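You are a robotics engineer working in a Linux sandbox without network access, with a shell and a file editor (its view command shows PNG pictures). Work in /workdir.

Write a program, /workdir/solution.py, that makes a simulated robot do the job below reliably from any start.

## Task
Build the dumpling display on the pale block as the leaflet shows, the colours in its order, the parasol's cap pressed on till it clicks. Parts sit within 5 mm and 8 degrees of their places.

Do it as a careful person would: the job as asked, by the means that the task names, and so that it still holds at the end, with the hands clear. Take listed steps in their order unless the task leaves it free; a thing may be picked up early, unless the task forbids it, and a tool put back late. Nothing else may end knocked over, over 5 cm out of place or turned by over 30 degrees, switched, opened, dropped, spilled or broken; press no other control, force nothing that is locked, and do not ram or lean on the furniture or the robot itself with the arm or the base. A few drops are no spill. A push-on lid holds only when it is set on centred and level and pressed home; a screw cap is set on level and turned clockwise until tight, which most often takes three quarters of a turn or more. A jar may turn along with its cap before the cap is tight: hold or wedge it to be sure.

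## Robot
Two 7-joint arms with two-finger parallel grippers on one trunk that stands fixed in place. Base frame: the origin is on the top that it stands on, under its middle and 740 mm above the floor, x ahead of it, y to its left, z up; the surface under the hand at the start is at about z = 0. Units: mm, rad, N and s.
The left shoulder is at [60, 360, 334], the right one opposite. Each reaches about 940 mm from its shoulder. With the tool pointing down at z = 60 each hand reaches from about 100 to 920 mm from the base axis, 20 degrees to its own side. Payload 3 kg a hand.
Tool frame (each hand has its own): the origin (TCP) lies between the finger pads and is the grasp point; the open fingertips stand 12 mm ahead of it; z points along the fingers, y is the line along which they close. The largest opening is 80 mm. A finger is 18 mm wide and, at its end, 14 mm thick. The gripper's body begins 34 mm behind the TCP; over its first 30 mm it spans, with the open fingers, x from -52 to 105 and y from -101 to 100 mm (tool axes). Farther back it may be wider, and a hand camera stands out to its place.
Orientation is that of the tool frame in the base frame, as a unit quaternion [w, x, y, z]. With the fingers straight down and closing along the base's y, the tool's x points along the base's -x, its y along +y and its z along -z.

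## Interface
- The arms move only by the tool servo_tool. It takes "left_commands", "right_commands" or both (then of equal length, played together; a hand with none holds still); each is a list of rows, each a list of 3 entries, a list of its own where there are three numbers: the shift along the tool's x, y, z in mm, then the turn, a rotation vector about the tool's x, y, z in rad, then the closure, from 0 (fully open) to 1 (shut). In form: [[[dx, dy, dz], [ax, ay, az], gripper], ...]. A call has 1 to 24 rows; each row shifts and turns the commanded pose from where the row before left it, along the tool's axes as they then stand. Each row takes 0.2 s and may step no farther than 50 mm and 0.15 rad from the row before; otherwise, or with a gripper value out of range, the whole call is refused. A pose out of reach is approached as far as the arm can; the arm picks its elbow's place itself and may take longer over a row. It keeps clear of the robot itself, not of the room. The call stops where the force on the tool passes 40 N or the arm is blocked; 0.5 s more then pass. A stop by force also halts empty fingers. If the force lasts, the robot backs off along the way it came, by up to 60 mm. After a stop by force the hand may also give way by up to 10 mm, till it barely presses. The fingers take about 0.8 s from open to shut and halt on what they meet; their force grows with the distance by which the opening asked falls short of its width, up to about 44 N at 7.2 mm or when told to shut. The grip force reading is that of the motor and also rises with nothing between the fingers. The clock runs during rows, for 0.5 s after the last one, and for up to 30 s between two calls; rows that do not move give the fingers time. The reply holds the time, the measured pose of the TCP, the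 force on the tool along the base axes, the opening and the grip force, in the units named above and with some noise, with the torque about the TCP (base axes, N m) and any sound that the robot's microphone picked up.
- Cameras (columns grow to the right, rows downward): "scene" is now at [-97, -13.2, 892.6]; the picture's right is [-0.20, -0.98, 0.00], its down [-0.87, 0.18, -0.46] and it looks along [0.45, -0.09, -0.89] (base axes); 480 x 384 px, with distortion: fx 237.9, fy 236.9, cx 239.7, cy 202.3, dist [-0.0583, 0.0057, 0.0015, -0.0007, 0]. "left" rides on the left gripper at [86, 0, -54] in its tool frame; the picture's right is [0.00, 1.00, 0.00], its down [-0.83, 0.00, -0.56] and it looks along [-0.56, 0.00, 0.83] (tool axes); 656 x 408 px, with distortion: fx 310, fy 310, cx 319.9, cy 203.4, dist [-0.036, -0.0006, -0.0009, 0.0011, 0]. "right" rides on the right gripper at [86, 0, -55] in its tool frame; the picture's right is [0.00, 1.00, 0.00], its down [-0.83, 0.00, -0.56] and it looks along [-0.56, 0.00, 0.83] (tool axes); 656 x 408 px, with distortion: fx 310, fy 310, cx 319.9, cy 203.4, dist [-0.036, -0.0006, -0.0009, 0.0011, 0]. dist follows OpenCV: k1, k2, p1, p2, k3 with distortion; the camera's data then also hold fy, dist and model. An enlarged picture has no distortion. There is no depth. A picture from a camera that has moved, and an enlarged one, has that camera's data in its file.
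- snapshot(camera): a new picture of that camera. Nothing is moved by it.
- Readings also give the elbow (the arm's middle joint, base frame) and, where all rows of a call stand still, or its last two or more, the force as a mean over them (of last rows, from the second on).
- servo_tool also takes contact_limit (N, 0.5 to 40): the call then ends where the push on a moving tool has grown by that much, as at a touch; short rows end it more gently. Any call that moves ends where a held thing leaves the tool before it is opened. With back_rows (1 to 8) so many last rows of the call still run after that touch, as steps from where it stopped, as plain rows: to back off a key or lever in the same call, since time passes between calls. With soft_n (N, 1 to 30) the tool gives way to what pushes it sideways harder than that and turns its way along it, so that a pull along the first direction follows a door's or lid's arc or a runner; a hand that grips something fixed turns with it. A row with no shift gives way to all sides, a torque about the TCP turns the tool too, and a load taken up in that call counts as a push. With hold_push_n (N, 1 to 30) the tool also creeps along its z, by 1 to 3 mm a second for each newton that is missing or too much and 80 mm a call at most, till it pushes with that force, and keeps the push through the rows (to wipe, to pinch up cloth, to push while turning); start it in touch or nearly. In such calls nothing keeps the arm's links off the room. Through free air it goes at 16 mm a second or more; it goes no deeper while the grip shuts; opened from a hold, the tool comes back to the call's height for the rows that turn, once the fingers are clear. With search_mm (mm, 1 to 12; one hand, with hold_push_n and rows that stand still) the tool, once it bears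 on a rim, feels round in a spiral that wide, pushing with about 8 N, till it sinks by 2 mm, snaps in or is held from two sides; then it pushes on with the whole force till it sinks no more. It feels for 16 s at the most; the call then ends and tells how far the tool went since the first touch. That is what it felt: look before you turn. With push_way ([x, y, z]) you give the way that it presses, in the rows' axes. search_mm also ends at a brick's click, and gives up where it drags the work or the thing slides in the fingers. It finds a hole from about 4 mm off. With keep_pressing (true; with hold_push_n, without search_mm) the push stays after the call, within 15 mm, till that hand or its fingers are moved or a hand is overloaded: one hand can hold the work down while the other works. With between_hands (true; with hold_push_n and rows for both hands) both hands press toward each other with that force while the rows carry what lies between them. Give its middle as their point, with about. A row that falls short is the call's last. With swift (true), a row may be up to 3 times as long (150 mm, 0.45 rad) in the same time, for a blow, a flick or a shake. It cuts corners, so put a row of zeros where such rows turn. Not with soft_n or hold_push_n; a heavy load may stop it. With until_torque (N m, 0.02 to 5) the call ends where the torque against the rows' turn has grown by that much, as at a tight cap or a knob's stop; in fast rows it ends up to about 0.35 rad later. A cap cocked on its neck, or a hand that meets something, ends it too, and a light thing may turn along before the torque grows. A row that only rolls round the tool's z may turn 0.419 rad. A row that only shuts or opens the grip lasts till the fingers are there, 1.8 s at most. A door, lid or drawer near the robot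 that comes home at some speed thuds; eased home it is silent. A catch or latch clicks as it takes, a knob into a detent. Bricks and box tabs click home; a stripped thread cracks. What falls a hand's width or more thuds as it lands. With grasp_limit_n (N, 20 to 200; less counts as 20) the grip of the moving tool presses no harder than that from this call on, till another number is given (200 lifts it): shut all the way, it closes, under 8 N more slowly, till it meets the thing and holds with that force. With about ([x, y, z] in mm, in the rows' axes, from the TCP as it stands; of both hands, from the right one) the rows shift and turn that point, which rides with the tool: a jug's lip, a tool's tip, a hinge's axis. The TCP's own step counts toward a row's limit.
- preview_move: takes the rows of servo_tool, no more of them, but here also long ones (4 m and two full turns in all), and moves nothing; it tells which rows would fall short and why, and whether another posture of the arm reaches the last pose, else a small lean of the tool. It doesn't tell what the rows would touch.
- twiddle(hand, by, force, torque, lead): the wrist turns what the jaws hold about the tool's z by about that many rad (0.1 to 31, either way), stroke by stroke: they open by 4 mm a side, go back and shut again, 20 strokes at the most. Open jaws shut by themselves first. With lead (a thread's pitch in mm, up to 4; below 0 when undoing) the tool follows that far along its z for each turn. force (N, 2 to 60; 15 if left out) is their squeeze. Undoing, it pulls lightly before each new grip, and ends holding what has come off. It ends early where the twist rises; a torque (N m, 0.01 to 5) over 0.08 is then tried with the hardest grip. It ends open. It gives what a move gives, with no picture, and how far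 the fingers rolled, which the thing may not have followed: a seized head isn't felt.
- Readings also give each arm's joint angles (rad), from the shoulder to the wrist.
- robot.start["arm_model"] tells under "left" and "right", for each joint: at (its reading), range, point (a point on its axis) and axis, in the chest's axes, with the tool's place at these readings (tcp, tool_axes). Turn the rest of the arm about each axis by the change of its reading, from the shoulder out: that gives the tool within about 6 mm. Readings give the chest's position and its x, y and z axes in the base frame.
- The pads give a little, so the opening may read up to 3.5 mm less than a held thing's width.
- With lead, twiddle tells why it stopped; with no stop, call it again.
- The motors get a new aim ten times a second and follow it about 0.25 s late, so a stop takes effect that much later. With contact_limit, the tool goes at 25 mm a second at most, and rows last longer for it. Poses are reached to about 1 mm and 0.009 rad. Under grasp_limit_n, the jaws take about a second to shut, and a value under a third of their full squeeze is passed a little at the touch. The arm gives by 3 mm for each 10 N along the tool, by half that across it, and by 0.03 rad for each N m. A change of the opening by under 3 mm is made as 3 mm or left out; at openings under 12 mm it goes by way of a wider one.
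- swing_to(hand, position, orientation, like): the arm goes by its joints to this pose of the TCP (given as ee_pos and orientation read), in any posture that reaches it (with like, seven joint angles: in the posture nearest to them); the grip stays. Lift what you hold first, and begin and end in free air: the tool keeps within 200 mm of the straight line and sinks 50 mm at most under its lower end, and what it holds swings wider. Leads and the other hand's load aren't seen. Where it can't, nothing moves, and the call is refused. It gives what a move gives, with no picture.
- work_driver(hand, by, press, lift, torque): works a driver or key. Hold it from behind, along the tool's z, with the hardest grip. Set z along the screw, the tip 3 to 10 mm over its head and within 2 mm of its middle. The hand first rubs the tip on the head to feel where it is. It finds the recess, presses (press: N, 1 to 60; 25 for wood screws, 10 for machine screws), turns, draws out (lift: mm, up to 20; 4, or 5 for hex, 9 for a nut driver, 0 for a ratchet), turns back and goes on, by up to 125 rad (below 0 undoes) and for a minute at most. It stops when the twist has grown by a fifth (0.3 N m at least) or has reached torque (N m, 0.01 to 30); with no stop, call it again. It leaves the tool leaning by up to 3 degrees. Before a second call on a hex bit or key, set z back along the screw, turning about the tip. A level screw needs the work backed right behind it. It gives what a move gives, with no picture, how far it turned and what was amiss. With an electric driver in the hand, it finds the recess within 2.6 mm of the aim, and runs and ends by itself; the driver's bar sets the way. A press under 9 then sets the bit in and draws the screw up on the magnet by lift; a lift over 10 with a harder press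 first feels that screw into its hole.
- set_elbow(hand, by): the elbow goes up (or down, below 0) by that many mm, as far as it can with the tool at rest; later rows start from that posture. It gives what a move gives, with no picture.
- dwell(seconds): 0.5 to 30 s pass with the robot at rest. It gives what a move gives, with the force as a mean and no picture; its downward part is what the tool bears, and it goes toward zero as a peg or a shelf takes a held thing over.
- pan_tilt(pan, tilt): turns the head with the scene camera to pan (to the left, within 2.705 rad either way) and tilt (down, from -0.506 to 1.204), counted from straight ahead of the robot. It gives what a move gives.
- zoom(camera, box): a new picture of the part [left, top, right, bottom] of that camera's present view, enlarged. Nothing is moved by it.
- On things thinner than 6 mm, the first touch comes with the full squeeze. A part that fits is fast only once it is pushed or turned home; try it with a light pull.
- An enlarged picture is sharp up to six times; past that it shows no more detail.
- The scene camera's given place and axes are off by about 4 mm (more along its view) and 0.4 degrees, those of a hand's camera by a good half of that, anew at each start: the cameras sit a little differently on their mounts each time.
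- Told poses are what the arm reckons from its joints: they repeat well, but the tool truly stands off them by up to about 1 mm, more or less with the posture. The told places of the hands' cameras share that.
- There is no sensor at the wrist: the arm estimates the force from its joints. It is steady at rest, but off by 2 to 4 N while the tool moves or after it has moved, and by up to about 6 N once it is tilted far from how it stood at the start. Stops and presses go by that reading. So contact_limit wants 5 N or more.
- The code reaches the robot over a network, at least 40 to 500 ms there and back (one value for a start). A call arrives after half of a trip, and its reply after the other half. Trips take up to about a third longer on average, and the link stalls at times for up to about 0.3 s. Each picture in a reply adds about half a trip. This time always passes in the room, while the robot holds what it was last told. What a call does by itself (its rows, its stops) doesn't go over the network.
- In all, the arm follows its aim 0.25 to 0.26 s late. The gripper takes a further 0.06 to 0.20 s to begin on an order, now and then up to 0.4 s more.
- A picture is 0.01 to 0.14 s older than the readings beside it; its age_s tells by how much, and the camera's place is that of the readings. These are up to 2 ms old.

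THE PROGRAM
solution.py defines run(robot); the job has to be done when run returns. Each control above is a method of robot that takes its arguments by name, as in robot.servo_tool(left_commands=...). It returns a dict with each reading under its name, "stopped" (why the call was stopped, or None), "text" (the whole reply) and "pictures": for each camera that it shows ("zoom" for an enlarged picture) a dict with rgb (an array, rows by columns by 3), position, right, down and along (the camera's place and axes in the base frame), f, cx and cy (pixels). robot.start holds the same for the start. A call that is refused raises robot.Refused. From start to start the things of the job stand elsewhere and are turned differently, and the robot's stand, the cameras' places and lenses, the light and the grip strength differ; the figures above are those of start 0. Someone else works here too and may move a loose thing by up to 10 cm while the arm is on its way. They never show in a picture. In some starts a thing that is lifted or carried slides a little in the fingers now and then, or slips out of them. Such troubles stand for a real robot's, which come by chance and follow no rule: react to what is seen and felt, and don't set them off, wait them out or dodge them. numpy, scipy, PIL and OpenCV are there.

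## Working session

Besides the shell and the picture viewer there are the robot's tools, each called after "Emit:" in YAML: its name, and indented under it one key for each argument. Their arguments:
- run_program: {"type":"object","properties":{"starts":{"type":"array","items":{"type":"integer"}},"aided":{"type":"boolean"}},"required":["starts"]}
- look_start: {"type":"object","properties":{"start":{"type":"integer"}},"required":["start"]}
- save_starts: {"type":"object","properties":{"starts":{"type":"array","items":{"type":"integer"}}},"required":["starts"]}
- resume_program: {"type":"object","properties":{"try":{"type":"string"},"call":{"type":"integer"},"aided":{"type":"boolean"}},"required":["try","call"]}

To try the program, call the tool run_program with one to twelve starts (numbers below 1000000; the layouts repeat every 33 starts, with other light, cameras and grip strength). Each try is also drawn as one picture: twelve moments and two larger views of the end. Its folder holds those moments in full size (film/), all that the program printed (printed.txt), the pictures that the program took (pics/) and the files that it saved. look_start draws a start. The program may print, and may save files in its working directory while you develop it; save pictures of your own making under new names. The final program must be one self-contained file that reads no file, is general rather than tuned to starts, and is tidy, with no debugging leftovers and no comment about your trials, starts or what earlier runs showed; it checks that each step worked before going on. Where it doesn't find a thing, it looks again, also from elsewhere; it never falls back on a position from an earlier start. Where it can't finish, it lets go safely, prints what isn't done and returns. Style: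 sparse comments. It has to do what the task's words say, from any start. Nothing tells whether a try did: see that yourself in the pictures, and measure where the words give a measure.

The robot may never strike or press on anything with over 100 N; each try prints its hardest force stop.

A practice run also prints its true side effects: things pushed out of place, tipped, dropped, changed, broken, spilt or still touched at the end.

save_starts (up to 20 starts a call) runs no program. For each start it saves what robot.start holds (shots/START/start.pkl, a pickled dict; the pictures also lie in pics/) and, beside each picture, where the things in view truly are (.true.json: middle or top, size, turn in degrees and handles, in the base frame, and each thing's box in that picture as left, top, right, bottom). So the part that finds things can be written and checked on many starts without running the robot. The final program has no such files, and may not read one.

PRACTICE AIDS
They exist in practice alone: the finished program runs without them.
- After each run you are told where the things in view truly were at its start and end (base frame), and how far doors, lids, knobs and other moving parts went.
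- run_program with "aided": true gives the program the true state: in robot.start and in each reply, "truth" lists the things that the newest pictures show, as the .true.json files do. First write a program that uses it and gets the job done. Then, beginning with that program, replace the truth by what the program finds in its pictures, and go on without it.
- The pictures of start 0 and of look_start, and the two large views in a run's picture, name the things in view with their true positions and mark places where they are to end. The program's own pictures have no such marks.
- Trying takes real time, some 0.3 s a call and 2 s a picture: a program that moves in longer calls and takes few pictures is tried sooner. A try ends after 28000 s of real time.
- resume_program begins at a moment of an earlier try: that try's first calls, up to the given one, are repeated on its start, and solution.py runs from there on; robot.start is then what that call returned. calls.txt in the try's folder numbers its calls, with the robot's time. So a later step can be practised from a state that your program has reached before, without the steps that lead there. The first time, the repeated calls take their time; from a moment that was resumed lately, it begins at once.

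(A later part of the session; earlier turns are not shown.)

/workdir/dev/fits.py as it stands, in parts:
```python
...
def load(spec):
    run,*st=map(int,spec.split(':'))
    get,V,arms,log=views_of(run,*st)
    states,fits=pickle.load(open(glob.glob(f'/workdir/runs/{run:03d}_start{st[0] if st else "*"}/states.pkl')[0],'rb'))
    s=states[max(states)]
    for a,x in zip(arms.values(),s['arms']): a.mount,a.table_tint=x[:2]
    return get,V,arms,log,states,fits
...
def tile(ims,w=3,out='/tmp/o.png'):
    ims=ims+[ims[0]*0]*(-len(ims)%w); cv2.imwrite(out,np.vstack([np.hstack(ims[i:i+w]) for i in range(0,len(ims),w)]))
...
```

```bash
cd /workdir; cat dev/tail.py dev/drops.sh dev/mc.py dev/st.py dev/fall.sh dev/fplan.sh; cat /tmp/mc1.py
```

```text
RESUME = None
SURVEY = False
STOP = 99
LOST = []
import os
DROPS, SEED = {}, 0
np.set_printoptions(precision=1, suppress=True, linewidth=200)
def six(T): return np.r_[spot(T), np.degrees(rotvec_of(T))]
_run = run
def run(robot):
    r = Rec(robot); out = open('trace.txt', 'w'); states = {}; fits = []
    base0 = 0
    if RESUME:
        folder, base0 = RESUME
        s0 = pickle.load(open(f'/workdir/runs/{folder}/log.pkl', 'rb'))[0]
        r.start = dict(s0, **{k: v for k, v in robot.start.items() if k != 'pictures'})
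    def now():
        for l in r.log[::-1]:
            if isinstance(l[2], dict) and 't' in l[2]: return l[2]['t']
        return 0
    def say(*a): print(len(r.log) + base0, f'{now():.0f}s', *a, file=out, flush=True)
    def wrap(cls, name, before=None, after=None):
        f = getattr(cls, name)
        def g(*a, **k):
            c = before(*a, **k) if before else None
            try: v = f(*a, **k)
            except Trouble as e:
                say('  !!', name, e); raise
            if after: after(c, v, *a, **k)
            return v
        setattr(cls, name, g)
    def fit_after(c, v, j, view, thing, *a, **k):
        fits.append((len(r.log) + base0, thing.name, c, v[0], v[1]))
        if not quiet: say('   fit', thing.name, f'{v[1]:.2f}', 'd', spot(v[0]) - spot(c), np.degrees(rotvec_of(v[0] @ inv(c))))
    quiet = []
    wrap(Job, 'fit', lambda j, v, t, *a, **k: t.pose, fit_after)
    wrap(Job, 'find_loose', lambda *a: quiet.append(1), lambda c, v, j, vs, ps: (quiet.clear(), [say('  found', p.name, None if p.seat is None else (spot(p.pose), p.pose[:3, 2])) for p in ps]))
    wrap(Job, 'find_fixtures', None, lambda c, v, j, vs: say(' fixtures', *[f'{t.name} {None if t.seat is None else six(t.pose)[[0, 1, 5]]}' for t in j.fixtures], j.walls))
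    def held_after(c, v, j, a):
        fits.append((len(r.log) + base0, a.held.name, a.pose @ c, a.pose @ a.in_hand, -1))
        say('   held', 'd', spot(a.in_hand) - spot(c), np.degrees(rotvec_of(a.in_hand @ inv(c))))
    wrap(Job, 'refit_held', lambda j, a: a.in_hand, held_after)
    def save_state(j, *a):
        T = j.fixtures + j.parts
        states[len(r.log) + base0] = dict(things=[(None if t.base is None else T.index(t.base), t.seat, getattr(t, 'done', 0)) for t in T],
            arms=[(a.mount, a.table_tint, a.parked, a.closure) for a in j.arms], walls=j.walls, room=j.room)
    wrap(Job, 'install', lambda j, p: (save_state(j), say('INSTALL', j.parts.index(p), p.name)))
    wrap(Job, 'look_ahead', save_state)
    wrap(Job, 'grip', lambda j, a, p, g: say(' take', p.name, a.side, six(g.tool), 'at', spot(p.pose)), lambda c, v, j, a, p, g: say(' took w', a.width, 'inhand', six(a.in_hand)))
    wrap(Job, 'give', lambda j, a, b, s: say(' give', a.held.name, b and b.name))
    wrap(Job, 'confirm', None, lambda c, v, j, a, p: say('   beside', round(norm(v), 1), v, 'base', None if p.base is None else (inv(j.block.pose) @ p.base.pose)[:2, 2] * 57.3))
    wrap(Job, 'draw_out', None, lambda c, v, j, a, T: say('   drawn', r.log[-1][2][a.side + '_contact_force']))
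    wrap(Job, 'survey', lambda j, n: say('SURVEY', len(n)))
    wrap(Job, 'get_bearings', None, lambda c, v, j: say('mounts', *[a.mount * [1, 1, 1, 57, 57, 57] for a in j.arms], 'block', six(j.block.pose)))
    wrap(Arm, 'settle', None, lambda c, v, a, g, p, w: say('   settled', apply(a.pose, p) - apply(g, p)))
    def slide_after(c, v, a, *g, **k):
        if 'contact_limit' in k or v: say('   slide', k.get('contact_limit'), 'STOP' if v else '', 'off', spot(a.pose) - spot(g[-1]), 'F', r.log[-1][2][a.side + '_contact_force'], 'w', a.width, r.log[-1][2].get('heard', ''))
    wrap(Arm, 'slide', None, slide_after)
    wrap(Arm, 'swing', None, lambda c, v, a, q, *g: v or say('   refused', a.side, np.round(q * 10), spot(a.tcp(q))))
    if RESUME:
        _install = Job.install; Job.install = lambda j, p: p.done or _install(j, p)
        def get_bearings(j):
            s = pickle.load(open(f'/workdir/runs/{folder}/states.pkl', 'rb'))[0][base0]; T = j.fixtures + j.parts
            for t, (b, seat, done) in zip(T, s['things']): t.base, t.seat, t.done = None if b is None else T[b], seat, done
            for a, x in zip(j.arms, s['arms']): a.mount, a.table_tint, a.parked, a.closure = x
            j.walls, j.room = s['walls'], s['room']
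            for i in LOST: j.parts[i].base = j.parts[i].seat = None; j.parts[i].failed = [(j.arms[1], j.parts[i].kind.grasps[0])]
            old = pickle.load(open(f'/workdir/runs/{folder}/log.pkl', 'rb'))[1]
            k = int([l for l in open(f'/workdir/runs/{folder}/trace.txt') if 'SURVEY' in l][0].split()[0])
            k += [l[1].get('camera') for l in old[k:]].index('scene'); j.first_views = {}
            for i, a in enumerate(j.arms):
                here = r.start; a.read([l[2] for l in old[:k] if isinstance(l[2], dict) and 'left_ee_pos' in l[2]][-1])
                p = old[k + 1 + i][2]['pictures'][a.side]; j.first_views[a] = View(dict(p, rgb=cv2.imdecode(p['rgb'], 1)), a); a.read(here)
        Job.get_bearings = get_bearings
    start = int(os.getcwd().split('start')[-1].split('_')[0])
    if start in DROPS:
        drops, skips = map(list, DROPS[start]); rng = np.random.default_rng(start + SEED); _give = Job.give; _inst = Job.install
        def give(j, arm, base, seat):
            p = arm.held
            if j.parts.index(p) in drops and base is p.home[0]:
                drops.remove(j.parts.index(p)); s = rng.uniform(.15, .8); d = (spot(p.place) - spot(arm.pose @ arm.in_hand)) * [1, 1, 0]
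                top = j.giving(p, *p.home, inv(arm.in_hand))[0, -1, 2, 3]
                for extra in (0, 40, 80, 120):
                    try: j.go(arm, (pose(d * s + Z * ((top - arm.pose[2, 3]) * s + extra)) @ arm.pose)[None, None], arm.grasp.opening); break
                    except Trouble: pass
                say('  !! DROP at', spot(arm.pose)); step = arm.pose[:3, :3].T @ (unit(d) * 12 + Z * 4)
                arm.servo([(step, np.zeros(3), 1 - (arm.grasp.width + 6) / 80)] * 3); arm.servo([(np.zeros(3), np.zeros(3), 1.)])
            _give(j, arm, base, seat)
        def inst(j, p):
            if j.parts.index(p) in skips or p.home[0] in j.parts and not p.home[0].done: return
            try: _inst(j, p)
            except Hopeless as e:
                say('  !! HOPELESS', e)
                if r.over: raise
        Job.give, Job.install = give, inst
    _inst2 = Job.install
    def inst2(j, p):
        if j.parts.index(p) > STOP: raise Hopeless('stop')
        _inst2(j, p)
    Job.install = inst2
    if SURVEY:
        def halt(j):
            save_state(j); raise Hopeless('survey only')
        Job.look_ahead = halt
    try: _run(r)
    finally:
        for k, l in enumerate(r.log):
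            if isinstance(l[2], dict) and 'heard' in l[2]: print('heard', k + 1 + base0, l[2]['heard'])
        r.save(); pickle.dump((states, fits), open('states.pkl', 'wb')); print('robot time', round(now()))
#!/bin/bash
# drops.sh 'python dict' SEED
cd /workdir; dev/build.sh $3 $4; python3 - "$1" "$2" <<'P'
import sys
s=open('solution.py').read().replace("DROPS, SEED = {}, 0",f"DROPS, SEED = {sys.argv[1]}, {sys.argv[2]}"); open('solution.py','w').write(s)
P
python3 -m py_compile solution.py
import sys; sys.path.insert(0,'/workdir')
from dev.lay import *
def sample(j,k,rng):
    p=j.parts[k]; a,b=spot(p.slot[0].pose@p.slot[1]) if p.slot else spot(p.pose),spot(p.place)
    for _ in range(300):
        c=(a+(b-a)*rng.uniform(.1,1)+rng.normal(size=3)*45+X*15*(k==16))*[1,1,0]
        for t,h in (j.tray,TRAY_FLOOR),(j.block,DECK),(j.rack,DECK):
            if covers(t.shape,t.pose,c[None])[0]: c[2]=h
        T=pose(c)@p.kind.rests[rng.integers(len(p.kind.rests))]
        dense=np.c_[np.vstack([np.linspace(x,y,12) for h in p.shape.corners for x,y in zip(h[:len(h)//2:max(1,len(h)//8)],h[len(h)//2::max(1,len(h)//8)])])]
        if clearance(carry(shift(z=1)@T,np.c_[dense,np.zeros(len(dense))])[None],j.solids([p]))[0]>0: return T
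def cases(n,count=4):
    rng=np.random.default_rng(n)
    for k in 2,16,17:
        for _ in range(count):
            j=layout(n); upto(j,k); p=j.parts[k]; T=sample(j,k,rng); p.base,p.seat=None,T
            if k==16: p.turns=turns(180)
            yield j,p
import sys; sys.path.insert(0,'/workdir')
from dev.fits import *
def job_at(spec,key,call=None):
    run,*st=map(int,spec.split(':'))
    d=glob.glob(f'/workdir/runs/{run:03d}_start{st[0] if st else "*"}')[0]
    s0,log=pickle.load(open(d+'/log.pkl','rb'))[:2]; states,fits=pickle.load(open(d+'/states.pkl','rb'))
    j=Job(Rb(s0)); s=states[key]; T=j.fixtures+j.parts
    for t,(b,seat,done) in zip(T,s['things']): t.base,t.seat,t.done=None if b is None else T[b],seat,done
    for a,x in zip(j.arms,s['arms']): a.mount,a.table_tint,a.parked,a.closure=x
    j.walls,j.room=s['walls'],s['room']
    r=[l[2] for l in log[:call or key] if isinstance(l[2],dict) and 'left_ee_pos' in l[2]][-1]
    for a in j.arms: a.read(r)
    return j
export OMP_NUM_THREADS=1 OPENBLAS_NUM_THREADS=1; cd /workdir
echo ${@:-1 3 8 14 23 29} | tr ' ' '\n' | xargs -P2 -I{} sh -c 'python3 - {} < dev/fall.py' | sed 's/  */ /g; s/\[ /[/g; s/\. / /g; s/\.\]/]/g'
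export OMP_NUM_THREADS=1 OPENBLAS_NUM_THREADS=1; cd /workdir
echo ${@:-1 3 8 14 23 29} | tr ' ' '\n' | xargs -P2 -I{} sh -c 'python3 - {} < dev/fplan.py' | sed 's/  */ /g; s/\[ /[/g; s/\. / /g; s/\.\]/]/g'
import sys; sys.path.insert(0,'/workdir')
from dev.mc import *
def pin(rest,alongs,yaws,w,sink):
    out=[]
    for al in alongs:
        for yaw in yaws:
            for lean in (15,0,-15,-30,-45):
                s=np.radians(abs(yaw%180-90)); out.append(Pinch(rest,al,yaw,lean,w/np.cos(s)+18*np.tan(s),sink))
    return out
def tips(p,al):
    out=[]
    for yaw in range(0,360,15):
        for lean in (15,0,-15,-30,-45):
            g=Pinch(p.kind.rests[0],al,yaw,lean,0); g.opening=0; g.tool=inv(p.kind.rests[0])@shift(z=5)@p.kind.rests[0]@g.tool; out.append(g)
    return out
EXTRA={}
for n in map(int,sys.argv[1:]):
  for j,p in cases(n):
    K=p.kind; old=K.grasps; t0=time.time()
    al,w={STICKS:((15,45,75,100,128),8),SIGNS:((15,40,66),40),POLES:((15,55,95,135,168),8)}[K]
    if K not in EXTRA: EXTRA[K]=[old,pin(K.rests[0],al,(90,270),w,2),pin(K.rests[0],al,(60,120,240,300),w,2),sum([tips(p,a) for a in al[::2]],[])]
    res=[]
    for gs in EXTRA[K]:
        K.grasps=gs; c=j.choose(p,p.pose)[0]; res.append(c)
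        if np.isfinite(c): break
    K.grasps=old
    print(n,p.name,apply(p.pose,Z*p.shape.length/2).round(),p.pose[:2,2].round(1),'level',len(res)-1 if np.isfinite(res[-1]) else 9,round(res[-1]) if np.isfinite(res[-1]) else '',f'{time.time()-t0:.0f}s',flush=True)
```

```bash
cd /workdir; cat dev/src/e_vision.py | sed -n 1,135p; ls runs | grep ^049; for d in runs/049_start*; do echo $d; grep -n "DROP\|found\|HOPELESS" $d/trace.txt | cut -c1-130 | head -8; done
```

```text
# ---------------------------------------------------------------- vision

CAMERA = shift(85.7, 0, -54.9) @ spin(Y, -34.2) @ spin(Z, 90)
FINGER_PIECES = [np.array(list(itertools.product((-9.5, 9.5), (0, 15), (-8, 11)))),
                 np.array([(x, y, z) for x in (-11.5, 11.5) for y, z in ((7, -8), (17, -8), (14, -27), (28, -27))]),
                 np.array(list(itertools.product((-12, 12), (0, 28), (-36, -26))))]


class View:
    """A picture with its camera, and the fingers that stand in it. A hand's camera is placed by way of the tool."""

    def __init__(self, picture, arm=None):
        self.rgb = np.ascontiguousarray(picture["rgb"], np.uint8)
        self.size = np.array(self.rgb.shape[1::-1])
        axes = np.transpose([picture["right"], picture["down"], picture["along"]])
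        self.told = arm.pose @ CAMERA if arm else pose(picture["position"], Rotation.from_matrix(axes).as_rotvec())
        self.focal = np.array([picture["f"], picture.get("fy", picture["f"])], float)
        self.middle = np.array([picture["cx"], picture["cy"]], float)
        self.lens = np.array(picture.get("dist", np.zeros(5)), float)
        self.image = cv2.GaussianBlur(self.rgb.astype(np.float32), (0, 0), .7)
        self.logs = np.log(self.image + 6)
        self.slopes = {}
        self.grain = max(.06, float(np.median(np.sqrt(self.tensor(0)[..., [0, 2]].sum(2)))))
        self.arm, self.fingers = arm, []
        if arm:
            self.tool = arm.pose
            self.fingers = [apply(arm.pose, (piece + Y * arm.width / 2) * [1, side, 1])
                            for piece in FINGER_PIECES for side in (1, -1)]
        self.place(arm.mount if arm else np.zeros(6))

    def place(self, mount):
        self.camera = self.told @ pose(mount[:3], mount[3:])
        self.eye = spot(self.camera)

    def from_tool(self):
        """Changes over to the tool's frame."""
        back = inv(self.tool)
        self.camera, self.eye = back @ self.camera, apply(back, self.eye)
        self.fingers = [apply(back, piece) for piece in self.fingers]
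        return self

    def project(self, points):
        v = (np.asarray(points, float) - self.eye) @ self.camera[:3, :3]
        depth = np.maximum(v[..., 2], 1)
        x, y = v[..., 0] / depth, v[..., 1] / depth
        r = np.minimum(x * x + y * y, 2.5)
        k1, k2, p1, p2, k3 = self.lens
        gain = 1 + r * (k1 + r * (k2 + r * k3))
        bent = [x * gain + 2 * p1 * x * y + p2 * (r + 2 * x * x), y * gain + p1 * (r + 2 * y * y) + 2 * p2 * x * y]
        return np.clip(np.stack(bent, -1) * self.focal + self.middle, -2e4, 2e4)

    def sample(self, image, uv):
        flat = np.resize(uv.astype(np.float32), (uv.size // 2000 + 1, 1000, 2))
        values = cv2.remap(image, flat, None, cv2.INTER_LINEAR, borderMode=cv2.BORDER_REPLICATE)
        return values.reshape(-1, *image.shape[2:])[:uv.size // 2].reshape(uv.shape[:-1] + image.shape[2:])

    def hull(self, points):
        return cv2.convexHull(self.project(points).astype(np.float32), returnPoints=False)[:, 0]

    def open_parts(self, pieces=(), margin=2):
        """A map that is 1 where neither the fingers nor these convex pieces are in the way."""
        free = np.ones(self.rgb.shape[:2], np.uint8)
        for piece in [*self.fingers, *pieces]:
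            if ((piece - self.eye) @ self.camera[:3, 2]).min() > 5:
                cv2.fillConvexPoly(free, self.project(piece)[self.hull(piece)].round().astype(np.int32), 0)
        free[[0, -1]] = free[:, [0, -1]] = 0
        return cv2.erode(free, np.ones((2 * margin + 1,) * 2, np.uint8)).astype(np.float32)

    def tensor(self, blur):
        if blur not in self.slopes:
            image = np.sqrt((cv2.GaussianBlur(self.image, (0, 0), blur) if blur else self.image) + 6)
            du, dv = (cv2.Sobel(image, cv2.CV_32F, a, 1 - a) * (1 + blur) / 8 for a in (1, 0))
            self.slopes[blur] = np.stack([(du * du).sum(2), (du * dv).sum(2), (dv * dv).sum(2)], -1)
        return self.slopes[blur]

    def edginess(self, uv, normals, blur):
        """From 0 to 1: how clearly an edge with these normals runs through these pixels."""
        a, b, c = np.moveaxis(self.sample(self.tensor(blur), uv), -1, 0)
        u, v = normals[..., 0], normals[..., 1]
        across = np.maximum(a * u * u + 2 * b * u * v + c * v * v, 0)
        strength = np.maximum(np.sqrt(across) - np.sqrt(np.maximum(a + c - across, 0)), 0)
        return strength / (strength + 3 * self.grain)

    def edges(self, uv, normals, reach):
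        """The offset of the best edge along each normal, and how far it is to be trusted."""
        offsets = np.arange(-reach - 1, reach + 1.1, .5)
        lines = uv[:, None] + normals[:, None] * offsets[:, None]
        along = normals[:, None, ::-1] * [1, -1]
        profile = sum(self.sample(self.image, lines + along * k) for k in (-1.5, 0, 1.5)) / 3
        slope = norm((profile[:, 2:] - profile[:, :-2]) / (2 * np.sqrt(profile.mean(1, keepdims=True) + 6)), axis=2)
        before, here, after = slope[:, :-2], slope[:, 1:-1], slope[:, 2:]
        offsets = offsets[2:-2]
        merit = here * ((here >= before) & (here > after))
        pick = np.arange(len(uv)), np.argmax(np.sqrt(merit) * np.exp(-.7 * (offsets / reach) ** 2), 1)
        shifted = (before - after)[pick] / np.minimum((before - 2 * here + after)[pick], -1e-6) / 4
        return offsets[pick[1]] + np.clip(shifted, -.5, .5), merit[pick] ** 2 / (merit[pick] ** 2 + (2 * self.grain) ** 2)


class Outline:
    """Points, in a shape's own frame, on those of its edges that a view shows."""

    def __init__(self, view, figure, T, free, floor=-np.inf):
        self.view = view
        eye = apply(inv(T), view.eye)
        loops = [hull[view.hull(apply(T, hull))] for hull in figure.hulls]
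        loops += [mark for mark, facing in figure.marks if unit(eye - mark.mean(0)) @ facing > .15]
        rows = [np.zeros((0, 7))]
        for k, loop in enumerate(loops):
            uv, sides = view.project(apply(T, loop)), np.roll(loop, -1, 0) - loop
            run = np.r_[0, np.cumsum(np.minimum(norm(np.roll(uv, -1, 0) - uv, axis=1), 900))]
            side, share = np.divmod(np.interp(np.arange(1.5, run[-1], max(3, run[-1] / 200)), run, np.arange(len(run))), 1)
            side = side.astype(int)
            rows.append(np.c_[loop[side] + sides[side] * share[:, None], unit(sides[side]), np.full(len(side), k)])
        rows = np.vstack(rows)
        places = apply(T, rows[:, :3])
        rows = rows[(view.sample(free, view.project(places)) > .5) & (places[:, 2] > floor)]
        rows = rows[~figure.hides(rows[:, :3], eye)]
        self.points, self.outer = rows[:, :3], rows[:, 6] < len(figure.hulls)
        self.pixels = self.seen_at(T)
        self.normals = unit(view.project(apply(T, self.points + .05 * rows[:, 3:6])) - self.pixels)[:, ::-1] * [1, -1]
        sort = (np.arctan2(*self.normals.T) / np.pi * 4).round().astype(int) % 8 + 8 * rows[:, 6].astype(int)
        self.weights = np.bincount(sort, minlength=1)[sort] ** -.5

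    def thinned(self, count):
        some = np.linspace(0, len(self.points) - 1, min(count, len(self.points))).astype(int)
        for name in "points", "outer", "pixels", "normals", "weights":
            setattr(self, name, getattr(self, name)[some])
        return self

    def seen_at(self, T):
        return self.view.project(apply(T, self.points))

    def slide(self, T):
        return ((self.seen_at(T) - self.pixels) * self.normals).sum(-1)

049_start100
049_start102
049_start104
049_start105
049_start110
049_start119
049_start98
049_start99
runs/049_start100
4:36 57s   found green dumpling (array([303.7, 401. ,   4. ]), array([0., 0., 1.]))
5:36 57s   found green dumpling (array([430.2, 458. ,   4. ]), array([0., 0., 1.]))
6:36 57s   found green dumpling (array([365.7, 398.4,   4. ]), array([0., 0., 1.]))
7:36 57s   found green dumpling (array([361.7, 332.1,   3.9]), array([0., 0., 1.]))
8:38 57s   found brown dumpling (array([425.2, 334. ,   4. ]), array([0., 0., 1.]))
9:38 57s   found brown dumpling (array([301.2, 339. ,   4. ]), array([0., 0., 1.]))
10:40 57s   found white dumpling (array([487.2, 388.7,   3.8]), array([0., 0., 1.]))
11:40 57s   found white dumpling (array([425.5, 391.2,   3.9]), array([0., 0., 1.]))
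runs/049_start102
4:36 50s   found green dumpling (array([366.5, 316.8,   4. ]), array([0., 0., 1.]))
5:36 50s   found green dumpling (array([232.6, 281.4,   4. ]), array([0., 0., 1.]))
6:36 50s   found green dumpling (array([293.2, 268.8,   4. ]), array([0., 0., 1.]))
7:36 50s   found green dumpling (array([284.8, 206.4,   3.9]), array([0., 0., 1.]))
8:38 50s   found brown dumpling (array([341.3, 195.5,   4. ]), array([0., 0., 1.]))
9:38 50s   found brown dumpling (array([219.8, 220.7,   4. ]), array([0., 0., 1.]))
10:40 50s   found white dumpling (array([418.4, 241.5,   3.9]), array([0., 0., 1.]))
11:40 50s   found white dumpling (array([358. , 254.2,   3.9]), array([0., 0., 1.]))
runs/049_start104
4:35 44s   found green dumpling (array([331.8, 369.5,   4. ]), array([0., 0., 1.]))
5:35 44s   found green dumpling (array([206.7, 309.8,   4. ]), array([0., 0., 1.]))
6:35 44s   found green dumpling (array([268.6, 304.3,   3.9]), array([0., 0., 1.]))
7:35 44s   found green dumpling (array([267.4, 242.6,   3.9]), array([0., 0., 1.]))
8:37 44s   found brown dumpling (array([329.6, 245.5,   4. ]), array([0., 0., 1.]))
9:37 44s   found brown dumpling (array([205.7, 247.9,   4. ]), array([0., 0., 1.]))
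10:39 44s   found white dumpling (array([330.4, 303.3,   3.9]), array([0., 0., 1.]))
11:39 44s   found white dumpling (array([392.3, 302.3,   3.9]), array([0., 0., 1.]))
runs/049_start105
4:36 50s   found green dumpling (array([274.5, 312.4,   3.9]), array([0., 0., 1.]))
5:36 50s   found green dumpling (array([214.1, 325.3,   4. ]), array([0., 0., 1.]))
6:36 50s   found green dumpling (array([348.8, 359.5,   3.9]), array([0., 0., 1.]))
7:36 50s   found green dumpling (array([260.8, 251.6,   3.9]), array([0., 0., 1.]))
8:38 50s   found brown dumpling (array([321.2, 237.3,   4. ]), array([0., 0., 1.]))
9:38 50s   found brown dumpling (array([200.3, 264.9,   4. ]), array([0., 0., 1.]))
10:40 50s   found white dumpling (array([335.1, 298.8,   3.9]), array([0., 0., 1.]))
11:40 50s   found white dumpling (array([395.7, 285.1,   3.9]), array([0., 0., 1.]))
runs/049_start110
4:40 49s   found green dumpling (array([193.6, 315.6,   4. ]), array([0., 0., 1.]))
5:40 49s   found green dumpling (array([322.2, 367.6,   4. ]), array([0., 0., 1.]))
6:40 49s   found green dumpling (array([255.4, 310.8,   4. ]), array([0., 0., 1.]))
7:40 49s   found green dumpling (array([253.3, 253.4,   3.9]), array([0., 0., 1.]))
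8:42 49s   found brown dumpling (array([312.3, 244. ,   4. ]), array([0., 0., 1.]))
9:42 49s   found brown dumpling (array([188.7, 253.8,   4. ]), array([0., 0., 1.]))
10:44 49s   found white dumpling (array([317.3, 305.7,   4. ]), array([0., 0., 1.]))
11:44 49s   found white dumpling (array([382.4, 306.1,   3.9]), array([0., 0., 1.]))
runs/049_start119
4:36 49s   found green dumpling (array([343.7, 408.6,   4. ]), array([0., 0., 1.]))
5:36 49s   found green dumpling (array([293.9, 336.6,   4. ]), array([0., 0., 1.]))
6:36 49s   found green dumpling (array([303.9, 275.9,   3.9]), array([0., 0., 1.]))
7:36 49s   found green dumpling (array([232.9, 325.5,   4. ]), array([0., 0., 1.]))
8:38 49s   found brown dumpling (array([365.8, 286.7,   4. ]), array([0., 0., 1.]))
9:38 49s   found brown dumpling (array([243.9, 264.5,   4. ]), array([0., 0., 1.]))
10:40 49s   found white dumpling (array([414.8, 359.5,   3.9]), array([0., 0., 1.]))
11:40 49s   found white dumpling (array([353.7, 348.2,   3.9]), array([0., 0., 1.]))
runs/049_start98
4:35 47s   found green dumpling (array([371.3, 303.6,   4. ]), array([0., 0., 1.]))
5:35 47s   found green dumpling (array([233.4, 290.2,   4. ]), array([0., 0., 1.]))
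6:35 47s   found green dumpling (array([291.2, 267.9,   4. ]), array([0., 0., 1.]))
7:35 47s   found green dumpling (array([270.9, 211.9,   3.9]), array([0., 0., 1.]))
8:37 47s   found brown dumpling (array([326.8, 187.9,   4. ]), array([0., 0., 1.]))
9:37 47s   found brown dumpling (array([211. , 232.2,   4. ]), array([0., 0., 1.]))
10:39 47s   found white dumpling (array([409. , 226.2,   3.9]), array([0., 0., 1.]))
11:39 47s   found white dumpling (array([350.9, 248.2,   3.9]), array([0., 0., 1.]))
runs/049_start99
4:35 48s   found green dumpling (array([368. , 297.5,   4. ]), array([0., 0., 1.]))
5:35 48s   found green dumpling (array([229.8, 289.7,   4. ]), array([0., 0., 1.]))
6:35 48s   found green dumpling (array([286.6, 265. ,   4. ]), array([0., 0., 1.]))
7:35 48s   found green dumpling (array([261.7, 209. ,   3.9]), array([0., 0., 1.]))
8:37 48s   found brown dumpling (array([318.9, 183.7,   4. ]), array([0., 0., 1.]))
9:37 48s   found brown dumpling (array([205.2, 232.7,   4. ]), array([0., 0., 1.]))
10:39 48s   found white dumpling (array([343.2, 241.7,   3.9]), array([0., 0., 1.]))
11:39 48s   found white dumpling (array([400.4, 217.3,   3.9]), array([0., 0., 1.]))
```

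```bash
cd /workdir; sed -n 136,240p dev/src/e_vision.py; for d in runs/049_start*; do echo $d; sed -n '/DROP/,$p' $d/trace.txt | grep  "DROP\|found\|HOPELESS" | sed 's/array//g; s/  */ /g' | cut -c1-100 | head -3; done; ls runs/049_start99 runs/049_start99/film | head -30
```

```text
def in_sight(view, figure, T, behind=(), floor=-np.inf, points=55):
    return len(Outline(view, figure, T, view.open_parts(behind), floor).points) > points


def robust_step(slopes, offsets, trust, so_far, reach):
    """Least squares in units of the prior's spread, paying ever less heed to stray edges."""
    step = np.zeros(slopes.shape[1])
    for scale in np.geomspace(reach, max(.6, reach / 4), 5):
        weighted = slopes.T * trust / (1 + ((offsets - slopes @ step) / scale) ** 2) ** 2
        step = np.linalg.solve(weighted @ slopes + np.eye(len(step)), weighted @ offsets - so_far)
    return step


def locate(sights, figure, guess, spread, frame=None, floor=-np.inf):
    """Fits a figure to the edges in views; gives its pose and the share of its outline that was found.

    sights: for each view, the hulls that stand in its way.
    spread: how far the guess may be off (shift, then turn in rad) along the axes of frame.
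    """
    frame = guess if frame is None else frame
    spread, local = np.array(spread, float), inv(frame) @ guess
    free = {view: view.open_parts(behind) for view, behind in sights.items()}

    def moved(x):
        return frame @ pose(x[..., :3] * spread[:3], x[..., 3:6] * spread[3:]) @ local

    def outlines(T):
        lines = [Outline(view, figure, T, free[view], floor) for view in sights]
        return [line for line in lines if len(line.points) >= 8]

    def refine(x):
        x = np.r_[x, 0]
        for reach in (3, 2, 1.5):
            lines = outlines(moved(x))
            if not lines:
                return guess, 0., -1
            offsets, trust = np.hstack([line.view.edges(line.pixels, line.normals, reach) for line in lines])
            nudged = moved(x + .01 * np.eye(7)[:6])
            slopes = np.vstack([np.c_[line.slide(nudged).T * 100, line.outer * .5] for line in lines])
            offsets = offsets - slopes[:, 6] * x[6]
            step = robust_step(slopes, offsets, trust, x, reach)
            x = x + step
        found = trust * np.exp(-.5 * ((offsets - slopes @ step) / .7) ** 2)
        support = np.average(found, weights=np.hstack([line.weights for line in lines]))
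        return moved(x), support, support - .004 * x @ x

    lines = [line.thinned(110) for line in outlines(guess)]
    if not lines:
        return guess, 0.
    swing = np.max([norm(line.seen_at(moved(np.eye(6))) - line.pixels, axis=2).mean(1) for line in lines], 0) + 1e-6
    rng = np.random.default_rng(0)
    tries = rng.normal(size=(2500, 6)) * 1.3 * (spread > 0)
    for blur in (8, 4, 2, 1, 0):
        if blur > max(2, swing.max() / 4):
            continue
        pixels = [line.seen_at(moved(tries)) for line in lines]
        edged = np.hstack([line.view.edginess(uv, line.normals, blur) for line, uv in zip(lines, pixels)])
        merit = np.average(edged, 1, np.hstack([line.weights for line in lines]))
        order = np.argsort(.004 * (tries ** 2).sum(1) - merit)[:200]
        apart = cdist(*[np.hstack(pixels)[order].reshape(len(order), -1)] * 2) > (1.5 + blur) * np.sqrt(edged.shape[1])
        best = [0]
        for i in range(len(order)):
            if len(best) < min(3 + 4 * blur, 11) and apart[i, best].all():
                best.append(i)
        tries = tries[order[best]]
        if blur:
            scatter = np.minimum(.4, .7 * blur / swing) * (spread > 0)
            tries = np.vstack([tries, (tries + rng.normal(size=(90, 1, 6)) * scatter).reshape(-1, 6)])
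    return max((refine(x) for x in tries), key=lambda fit: fit[2])[:2]


def calibrate(views, block):
    """Finds how the hand cameras sit on their mounts, and the block, from several views of it."""
    arms = list(dict.fromkeys(view.arm for view in views))
    spread = np.r_[10, 10, .5, .05, np.tile([3, 3, 3, .005, .005, .005], len(arms))]

    def arrange(x):
        x = x * spread
        for arm, mount in zip(arms, x[4:].reshape(-1, 6)):
            arm.mount = mount
        for view in views:
            view.place(view.arm.mount)
        return block @ pose(x[:3], Z * x[3])

    arrange(np.zeros(len(spread)))
    fits = [locate({view: ()}, BLOCK, block, (8, 8, 3, .004, .004, .015)) for view in views]
    fits = [(view, Outline(view, BLOCK, T, view.open_parts())) for view, (T, support) in zip(views, fits) if support > .4]
    if any(sum(view.arm is arm for view, _ in fits) < 2 for arm in arms):
        raise Trouble("the hand cameras do not see the block")
    x = np.zeros(len(spread))
    for reach in (30, 10, 4, 2, 1.5):
        found = [view.edges(line.pixels, line.normals, 1.5) for view, line in fits]

        def slides(x):
            T = arrange(x)
            return np.concatenate([line.slide(T) for _, line in fits])

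        now = slides(x)
        slopes = np.transpose([slides(x + .01 * e) - now for e in np.eye(len(x))]) * 100
        offsets, trust = np.hstack(found)
        x = x + robust_step(slopes, offsets - now, trust * .1, x, reach)
    return arrange(x)


runs/049_start100
55 115s !! DROP at [362.4 69.3 187.2]
77 121s found stick None
81 121s found green dumpling (([303.7, 401. , 4. ]), ([0., 0., 1.]))
runs/049_start102
61 102s !! DROP at [ 411.3 -234.4 133.2]
73 108s found green dumpling (([366.6, 316.8, 4. ]), ([0., 0., 1.]))
73 108s found green dumpling (([232.6, 281.4, 4. ]), ([0., 0., 1.]))
runs/049_start104
55 91s !! DROP at [ 340.7 -301.2 229.3]
67 96s found green dumpling (([331.8, 369.6, 4. ]), ([0., 0., 1.]))
67 96s found green dumpling (([206.7, 309.9, 4. ]), ([0., 0., 1.]))
runs/049_start105
55 102s !! DROP at [ 389.8 -237.3 228. ]
67 107s found green dumpling (([274.8, 311.3, 3.9]), ([0., 0., 1.]))
67 107s found green dumpling (([349.1, 358.1, 3.9]), ([0., 0., 1.]))
runs/049_start110
62 106s !! DROP at [ 223.8 -245.1 191.8]
75 113s found stick (([ 229. , -228.7, 34. ]), ([ 0.2, -1. , 0. ]))
79 113s found green dumpling (([194.6, 315.2, 4. ]), ([0., 0., 1.]))
runs/049_start119
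139 228s !! DROP at [398.8 12.6 128.8]
152 234s found green dumpling (([294.4, 338.1, 4. ]), ([0., 0., 1.]))
152 234s found green dumpling (([344.3, 410.2, 4. ]), ([0., 0., 1.]))
runs/049_start98
91 155s !! DROP at [ 360.7 -269.9 190. ]
101 160s found stick (([ 341.9, -274.7, 34. ]), ([1. , 0.2, 0. ]))
105 160s found green dumpling (([371.3, 303.6, 4. ]), ([0., 0., 1.]))
runs/049_start99
56 104s !! DROP at [ 368.3 -219.3 187.8]
78 109s found stick (([161.6, 208.5, 2. ]), ([ 0.9, -0.4, 0. ]))
82 109s found green dumpling (([368. , 297.4, 4. ]), ([0., 0., 1.]))
runs/049_start99:
calls.txt
film
film.png
log.pkl
pics
printed.txt
solution.py
states.pkl
trace.txt

runs/049_start99/film:
00_0s.png
01_18s.png
02_43s.png
03_73s.png
04_91s.png
05_109s.png
06_133s.png
07_158s.png
08_210s.png
09_255s.png
10_328s.png
11_362s.png
```

```bash
cd /workdir; cat dev/fits.py | head -40; sed -n '/DROP/,$p' runs/049_start100/trace.txt | grep -v dumpling | cut -c1-150 | head -14;  sed -n '/DROP/,$p' runs/049_start99/trace.txt | grep -v dumpling | cut -c1-150 | head -14
```

```text
# python3 - RUN[:START] CALL[:k] ... : draws the fits made on these calls
import sys; sys.path.insert(0,'/workdir')
from dev.lib import *
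def load(spec):
    run,*st=map(int,spec.split(':'))
    get,V,arms,log=views_of(run,*st)
    states,fits=pickle.load(open(glob.glob(f'/workdir/runs/{run:03d}_start{st[0] if st else "*"}/states.pkl')[0],'rb'))
    s=states[max(states)]
    for a,x in zip(arms.values(),s['arms']): a.mount,a.table_tint=x[:2]
    return get,V,arms,log,states,fits
SH=dict(stick=STICK,sign=SIGN,pole=POLE,canopy=CANOPY,cap=CAP,**FIXTURES)
def tile(ims,w=3,out='/tmp/o.png'):
    ims=ims+[ims[0]*0]*(-len(ims)%w); cv2.imwrite(out,np.vstack([np.hstack(ims[i:i+w]) for i in range(0,len(ims),w)]))
if __name__=='__main__':
    get,V,arms,log,states,fits=load(sys.argv[1]); ims=[]; b0=min(states) if min(states)>100 else 0
    for c in map(int,sys.argv[2:]):
        v=get(c-b0); F=[f for f in fits if f[0]==c]
        if len(F)>4:
            print(c,[(round(f[4],2),f[3][:3,2].round(1).tolist()) for f in F]); F=[max(F,key=lambda f:f[4])]
        im=show(v,[(SH.get(n,DUMPLING),T) for _,n,T0,T,s in F],k=1)
        im=cv2.resize(im,(656,408)); cv2.putText(im,f'{c} '+' '.join(f'{n[:6]} {s:.2f}' for _,n,_,_,s in F),(5,20),0,.6,(255,255,0),2); ims.append(im)
    tile(ims,2 if len(ims)<=4 else 3)
55 115s   !! DROP at [362.4  69.3 187.2]
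57 118s  give stick block
57 118s   !! give the stick slipped out
57 118s SURVEY 1
61 121s  fixtures block [359.3  54.9 -90. ] leaflet [620.4  44.6  -2.8] tray [395.9 396.5 -92.3] rack [ 402.9 -233.1  -89.6] (np.float64(754.560612393
63 121s    fit stick 0.51 d [1.5 0.1 0.1] [ 1.9 -0.8  0.6]
63 121s    fit stick 0.35 d [-0.3 -2.6 -0. ] [2.6 0.6 0.3]
77 121s   found stick None
90 121s   found canopy (array([ 256.1, -409.8,    0. ]), array([0., 0., 1.]))
91 121s   found cap (array([ 581.5, -201.5,    8. ]), array([ 0.9, -0.4,  0. ]))
96 185s  fixtures block [359.3  54.9 -90. ] leaflet [613.4  43.5  -3.3] tray [397.3 396.9 -92.5] rack [ 402.3 -232.5  -89.3] (np.float64(754.560612393
98 185s    fit stick 0.36 d [0.6 0.2 0. ] [ 1.2 -1.2 -0.1]
98 185s    fit stick 0.51 d [-0.2 -3.6 -0. ] [ 0.1 -1.1  0.3]
112 185s   found stick (array([524.6, 320.7,   2. ]), array([ 0.,  1., -0.]))
56 104s   !! DROP at [ 368.3 -219.3  187.8]
58 106s  give stick block
58 106s   !! give the stick slipped out
58 106s SURVEY 1
62 109s  fixtures block [360. -95. -90.] leaflet [592.7 -59.8   1.6] tray [ 314.8  251.8 -113.3] rack [ 420.9 -433.5 -104.5] (np.float64(749.701717398
64 109s    fit stick 0.42 d [0. 0. 0.] [-0. -0.  0.]
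64 109s    fit stick 0.56 d [0.9 1.7 0. ] [-2.7 -3.2  0.1]
78 109s   found stick (array([161.6, 208.5,   2. ]), array([ 0.9, -0.4,  0. ]))
92 109s   found canopy (array([ 191.5, -357.3,    0. ]), array([0., 0., 1.]))
93 109s   found cap (array([ 538.4, -319.4,    8. ]), array([-0.5, -0.9,  0. ]))
93 109s SURVEY 1
98 165s  fixtures block [360. -95. -90.] leaflet [590.6 -61.9   2. ] tray [ 312.9  253.9 -113.5] rack [ 419.4 -434.1 -103.7] (np.float64(749.701717398
100 165s    fit stick 0.42 d [0. 0. 0.] [-0. -0. -0.]
100 165s    fit stick 0.16 d [ 0.8  0.9 -0. ] [-1.3  0.3 -0.2]
```

```bash
cd /workdir; python3 - <<'P'
import sys; sys.path.insert(0,'/workdir')
from dev.fits import *
ims=[]
for spec,calls in ('49:100',(60,61,62)),('49:99',(61,62,63)):
    get,V,arms,log,states,fits=load(spec)
    for c in calls:
        v=get(c); im=cv2.resize(v.rgb[...,::-1].copy(),(656,408)); cv2.putText(im,f'{spec} {c} {log[c-1][0]} {log[c-1][1].get("camera")}',(5,20),0,.6,(255,255,0),2); ims.append(im)
tile(ims,3)
P
```

```text
(no output)
```

View /tmp/o.png

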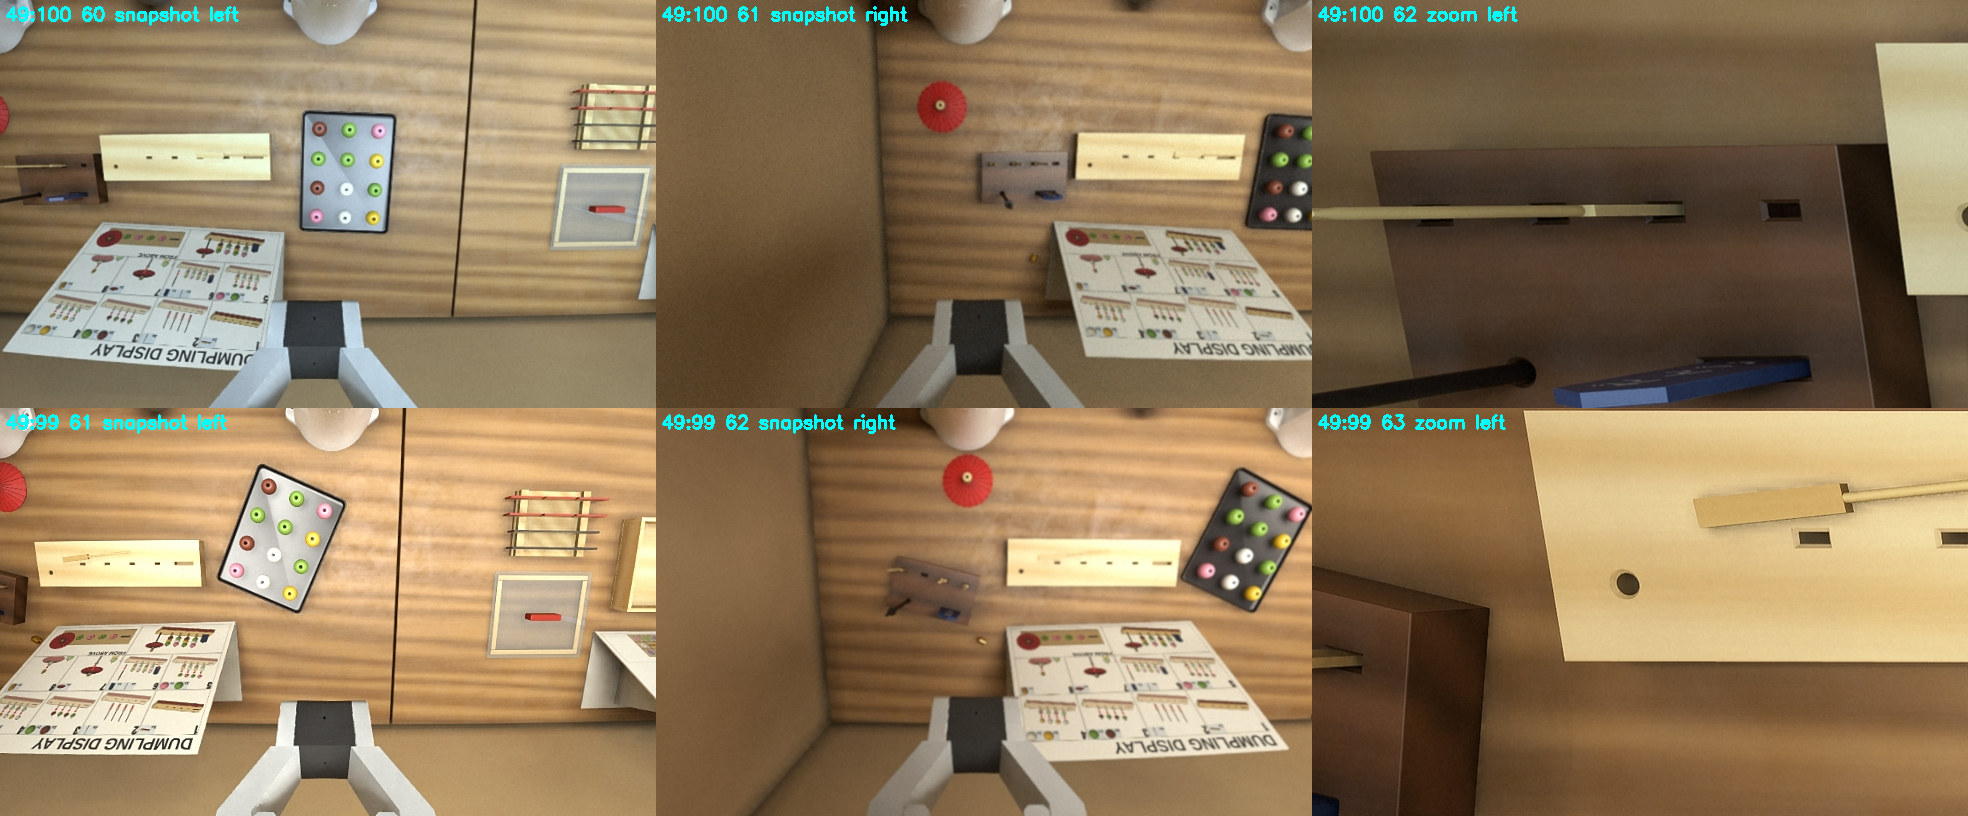

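```bash
cd /workdir; cat dev/fall.py; cat dev/fplan.py; cat dev/ed.py; cat dev/rec.py
```

```text
import sys; sys.path.insert(0,'/workdir')
from dev.fits import *
class Emu:
    def __init__(s,start,log):
        s.start=start; s.snap={}; s.tiles={'left':[],'right':[]}; s.calls=0
        for n,k,r,t in log:
            if isinstance(r,str): continue
            for c,p in r['pictures'].items():
                p=dict(p,rgb=cv2.imdecode(p['rgb'],1))
                if n=='snapshot': s.snap[c]=p
                if n=='zoom': s.tiles[k['camera']].append((k['box'],p))
    def snapshot(s,camera): return dict(pictures={camera:s.snap[camera]})
    def zoom(s,camera,box):
        s.calls+=1; b=s.snap[camera]; k=656/(box[2]-box[0]); ax=lambda p:np.array([p['right'],p['down'],p['along']]); K=lambda p:np.array([[p['f'],0,p['cx']],[0,p.get('fy',p['f']),p['cy']],[0,0,1]])
        p={key:b[key] for key in('position','right','down','along')}; p.update(f=b['f']*k,cx=(b['cx']-box[0])*k,cy=(b['cy']-box[1])*k)
        out=np.zeros((408,656,3),np.uint8)
        for _,t in [(0,b)]+s.tiles[camera][-9:]:
            H=K(p)@ax(p)@ax(t).T@inv(K(t)); m=np.zeros(t['rgb'].shape[:2],np.uint8); m[2:-2,2:-2]=1
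            m=cv2.warpPerspective(m,H,(656,408),flags=cv2.INTER_NEAREST)>0; out[m]=cv2.warpPerspective(t['rgb'],H,(656,408),flags=cv2.INTER_CUBIC)[m]
        return dict(pictures=dict(zoom=dict(p,rgb=out)))
def fallen(st,run=36):
    d=f'/workdir/runs/{run:03d}_start{st}'; s0,log=pickle.load(open(d+'/log.pkl','rb')); s,n=pickle.load(open(d+'/state.pkl','rb'))
    j=Job(Emu(s0,log[n:])); T=j.fixtures+j.parts
    for t,(b,seat,done) in zip(T,s['things']): t.base,t.seat,t.done=None if b is None else T[b],seat,done
    r=[l[2] for l in log if isinstance(l[2],dict) and 'left_ee_pos' in l[2]][-1]
    for a,x in zip(j.arms,s['arms']): a.mount,a.table_tint,a.parked,a.closure=x; a.read(r)
    j.first_views={}
    for nm,k,x,_ in log[:n]:
        if nm=='snapshot' and k['camera']!='scene' and abs(x['pictures'][k['camera']]['position'][2]-685)<15:
            a=j.arms[k['camera']=='right']; p=x['pictures'][a.side]; j.first_views[a]=View(dict(p,rgb=cv2.imdecode(p['rgb'],1)),a)
    j.walls=s['walls']; j.room=room(*j.walls); truth={}
    for l in log[n:]:
        for t in l[2].get('truth',[]) if isinstance(l[2],dict) else []:
            if any(w in t['name'] for w in('stick','sign','pole')): truth[t['name'].split()[-1],round(t['centre'][0]/2),round(t['centre'][1]/2)]=t
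    return j,list(truth.values())
if __name__=='__main__':
  for st in map(int,sys.argv[1:]):
    j,truth=fallen(st); views=[j.look(a) for a in j.arms]; out=f'{st}:'; sup={}; _i=Job.inspect_long
    def ins(j,a,p,ps):
        v=_i(j,a,p,ps); sup[v[1].tobytes()]=v[0]; return v
    j.inspect_long=lambda *a:ins(j,*a)
    for ps in (j.parts[:4],[j.parts[16]],[j.pole]):
        t0=time.time(); c0=j.robot.calls; j.find_loose(views,ps); tr=[t for t in truth if ps[0].name in t['name']]; out+=f'\n  {ps[0].name} {time.time()-t0:.0f}s {j.robot.calls-c0}z'
        if not tr and ps[0].seat is not None: out+=f' {spot(ps[0].pose).round()} up {ps[0].pose[2,2]:.2f} s{sup[ps[0].pose.tobytes()]:.2f}'
        for t in tr:
            c=np.array(t['centre']); got=[p for p in ps if p.seat is not None]
            p=min(got,key=lambda p:norm(apply(p.pose,Z*p.shape.length/2)-c),default=None)
            out+=f' | {c.round()}'+(f' err {(apply(p.pose,Z*p.shape.length/2)-c).round(1)} up {p.pose[2,2]:.2f} s{sup[p.pose.tobytes()]:.2f}' if p else ' none')
    print(out,flush=True); pickle.dump([p.seat for p in j.parts],open(f'/tmp/fall{st}.pkl','wb'))
import sys; sys.path.insert(0,'/workdir')
from dev.fall import *
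from dev.lay import gname
def fake_move(j,p,base,seat):
    c,a,g=j.choose(p,p.pose,base,seat)
    j.out+=f" {base.name if base else 'table'}:{a.side[0].upper() if a else '-'}{gname(g) if a and not isinstance(g,Pinch) else 'p%.0f'%((g.bias-4)*20) if a else ''}:{c:.0f}"
    if not a: raise Hopeless('x')
    p.base,p.seat=base,seat; j.legs.clear()
Job.move=fake_move
def case(st,k):
    j,_=fallen(st); seats=pickle.load(open(f'/tmp/fall{st}.pkl','rb'))
    if seats[k] is None: return None,None
    n=2 if k<4 else k
    for i,p in enumerate(j.parts):
        if i<n: p.base,p.seat=p.home; p.done=True
        elif p.slot: p.base,p.seat=p.slot
    p=j.parts[n]; p.base,p.seat=None,seats[k]
    if k==16: p.turns=turns(180)
    return j,p
if __name__=='__main__':
  for st in map(int,sys.argv[1:]):
    out=''
    for k in (0,1,2,3,16,17):
        j,p=case(st,k)
        if not j: continue
        t0=time.time(); j.out=f'{st} {k} {p.name} {apply(p.pose,Z*p.shape.length/2).round()} {p.pose[:3,2].round(1)} lift {j.choose(p,p.pose)[0]:.0f} |'
        try: j.install(p)
        except Hopeless: pass
        out+=f'{j.out} {time.time()-t0:.0f}s\n'
    print(out,end='',flush=True)
A,B,C,D,E_,F,G=[f'/workdir/dev/src/{n}.py' for n in 'a_geom b_parts c_arm d_plan e_vision f_find g_job'.split()]
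def sub(f,a,b,new):
    s=open(f).read(); i=s.index(a); j=s.index(b,i) if b else len(s); open(f,'w').write(s[:i]+new+s[j:])
def rep(f,a,new):
    s=open(f).read(); assert a in s,(f,a); open(f,'w').write(s.replace(a,new))


# ---- dev only
import pickle, time
LIMIT = 2400
class Rec:
    over = False
    def __init__(s, robot):
        s.robot = robot; s.start = robot.start; s.Refused = robot.Refused; s.log = []; s.t0 = time.time()
    def __getattr__(s, name):
        def call(**kw):
            t = time.time()
            if t - s.t0 > LIMIT and not s.over: s.over = True; raise Hopeless('dev time limit')
            try:
                r = getattr(s.robot, name)(**kw)
            except s.robot.Refused as e:
                s.log.append((name, kw, str(e), time.time() - t)); raise
            c = dict(r); c['pictures'] = {k: dict(v, rgb=cv2.imencode('.png', v['rgb'])[1]) for k, v in r.get('pictures', {}).items()}
            s.log.append((name, kw, c, time.time() - t))
            return r
        return call
    def save(s):
        pickle.dump((s.start, s.log), open('log.pkl', 'wb'))
        print('calls', len(s.log), 'real', round(time.time() - s.t0), 'in calls', round(sum(l[3] for l in s.log)))
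```

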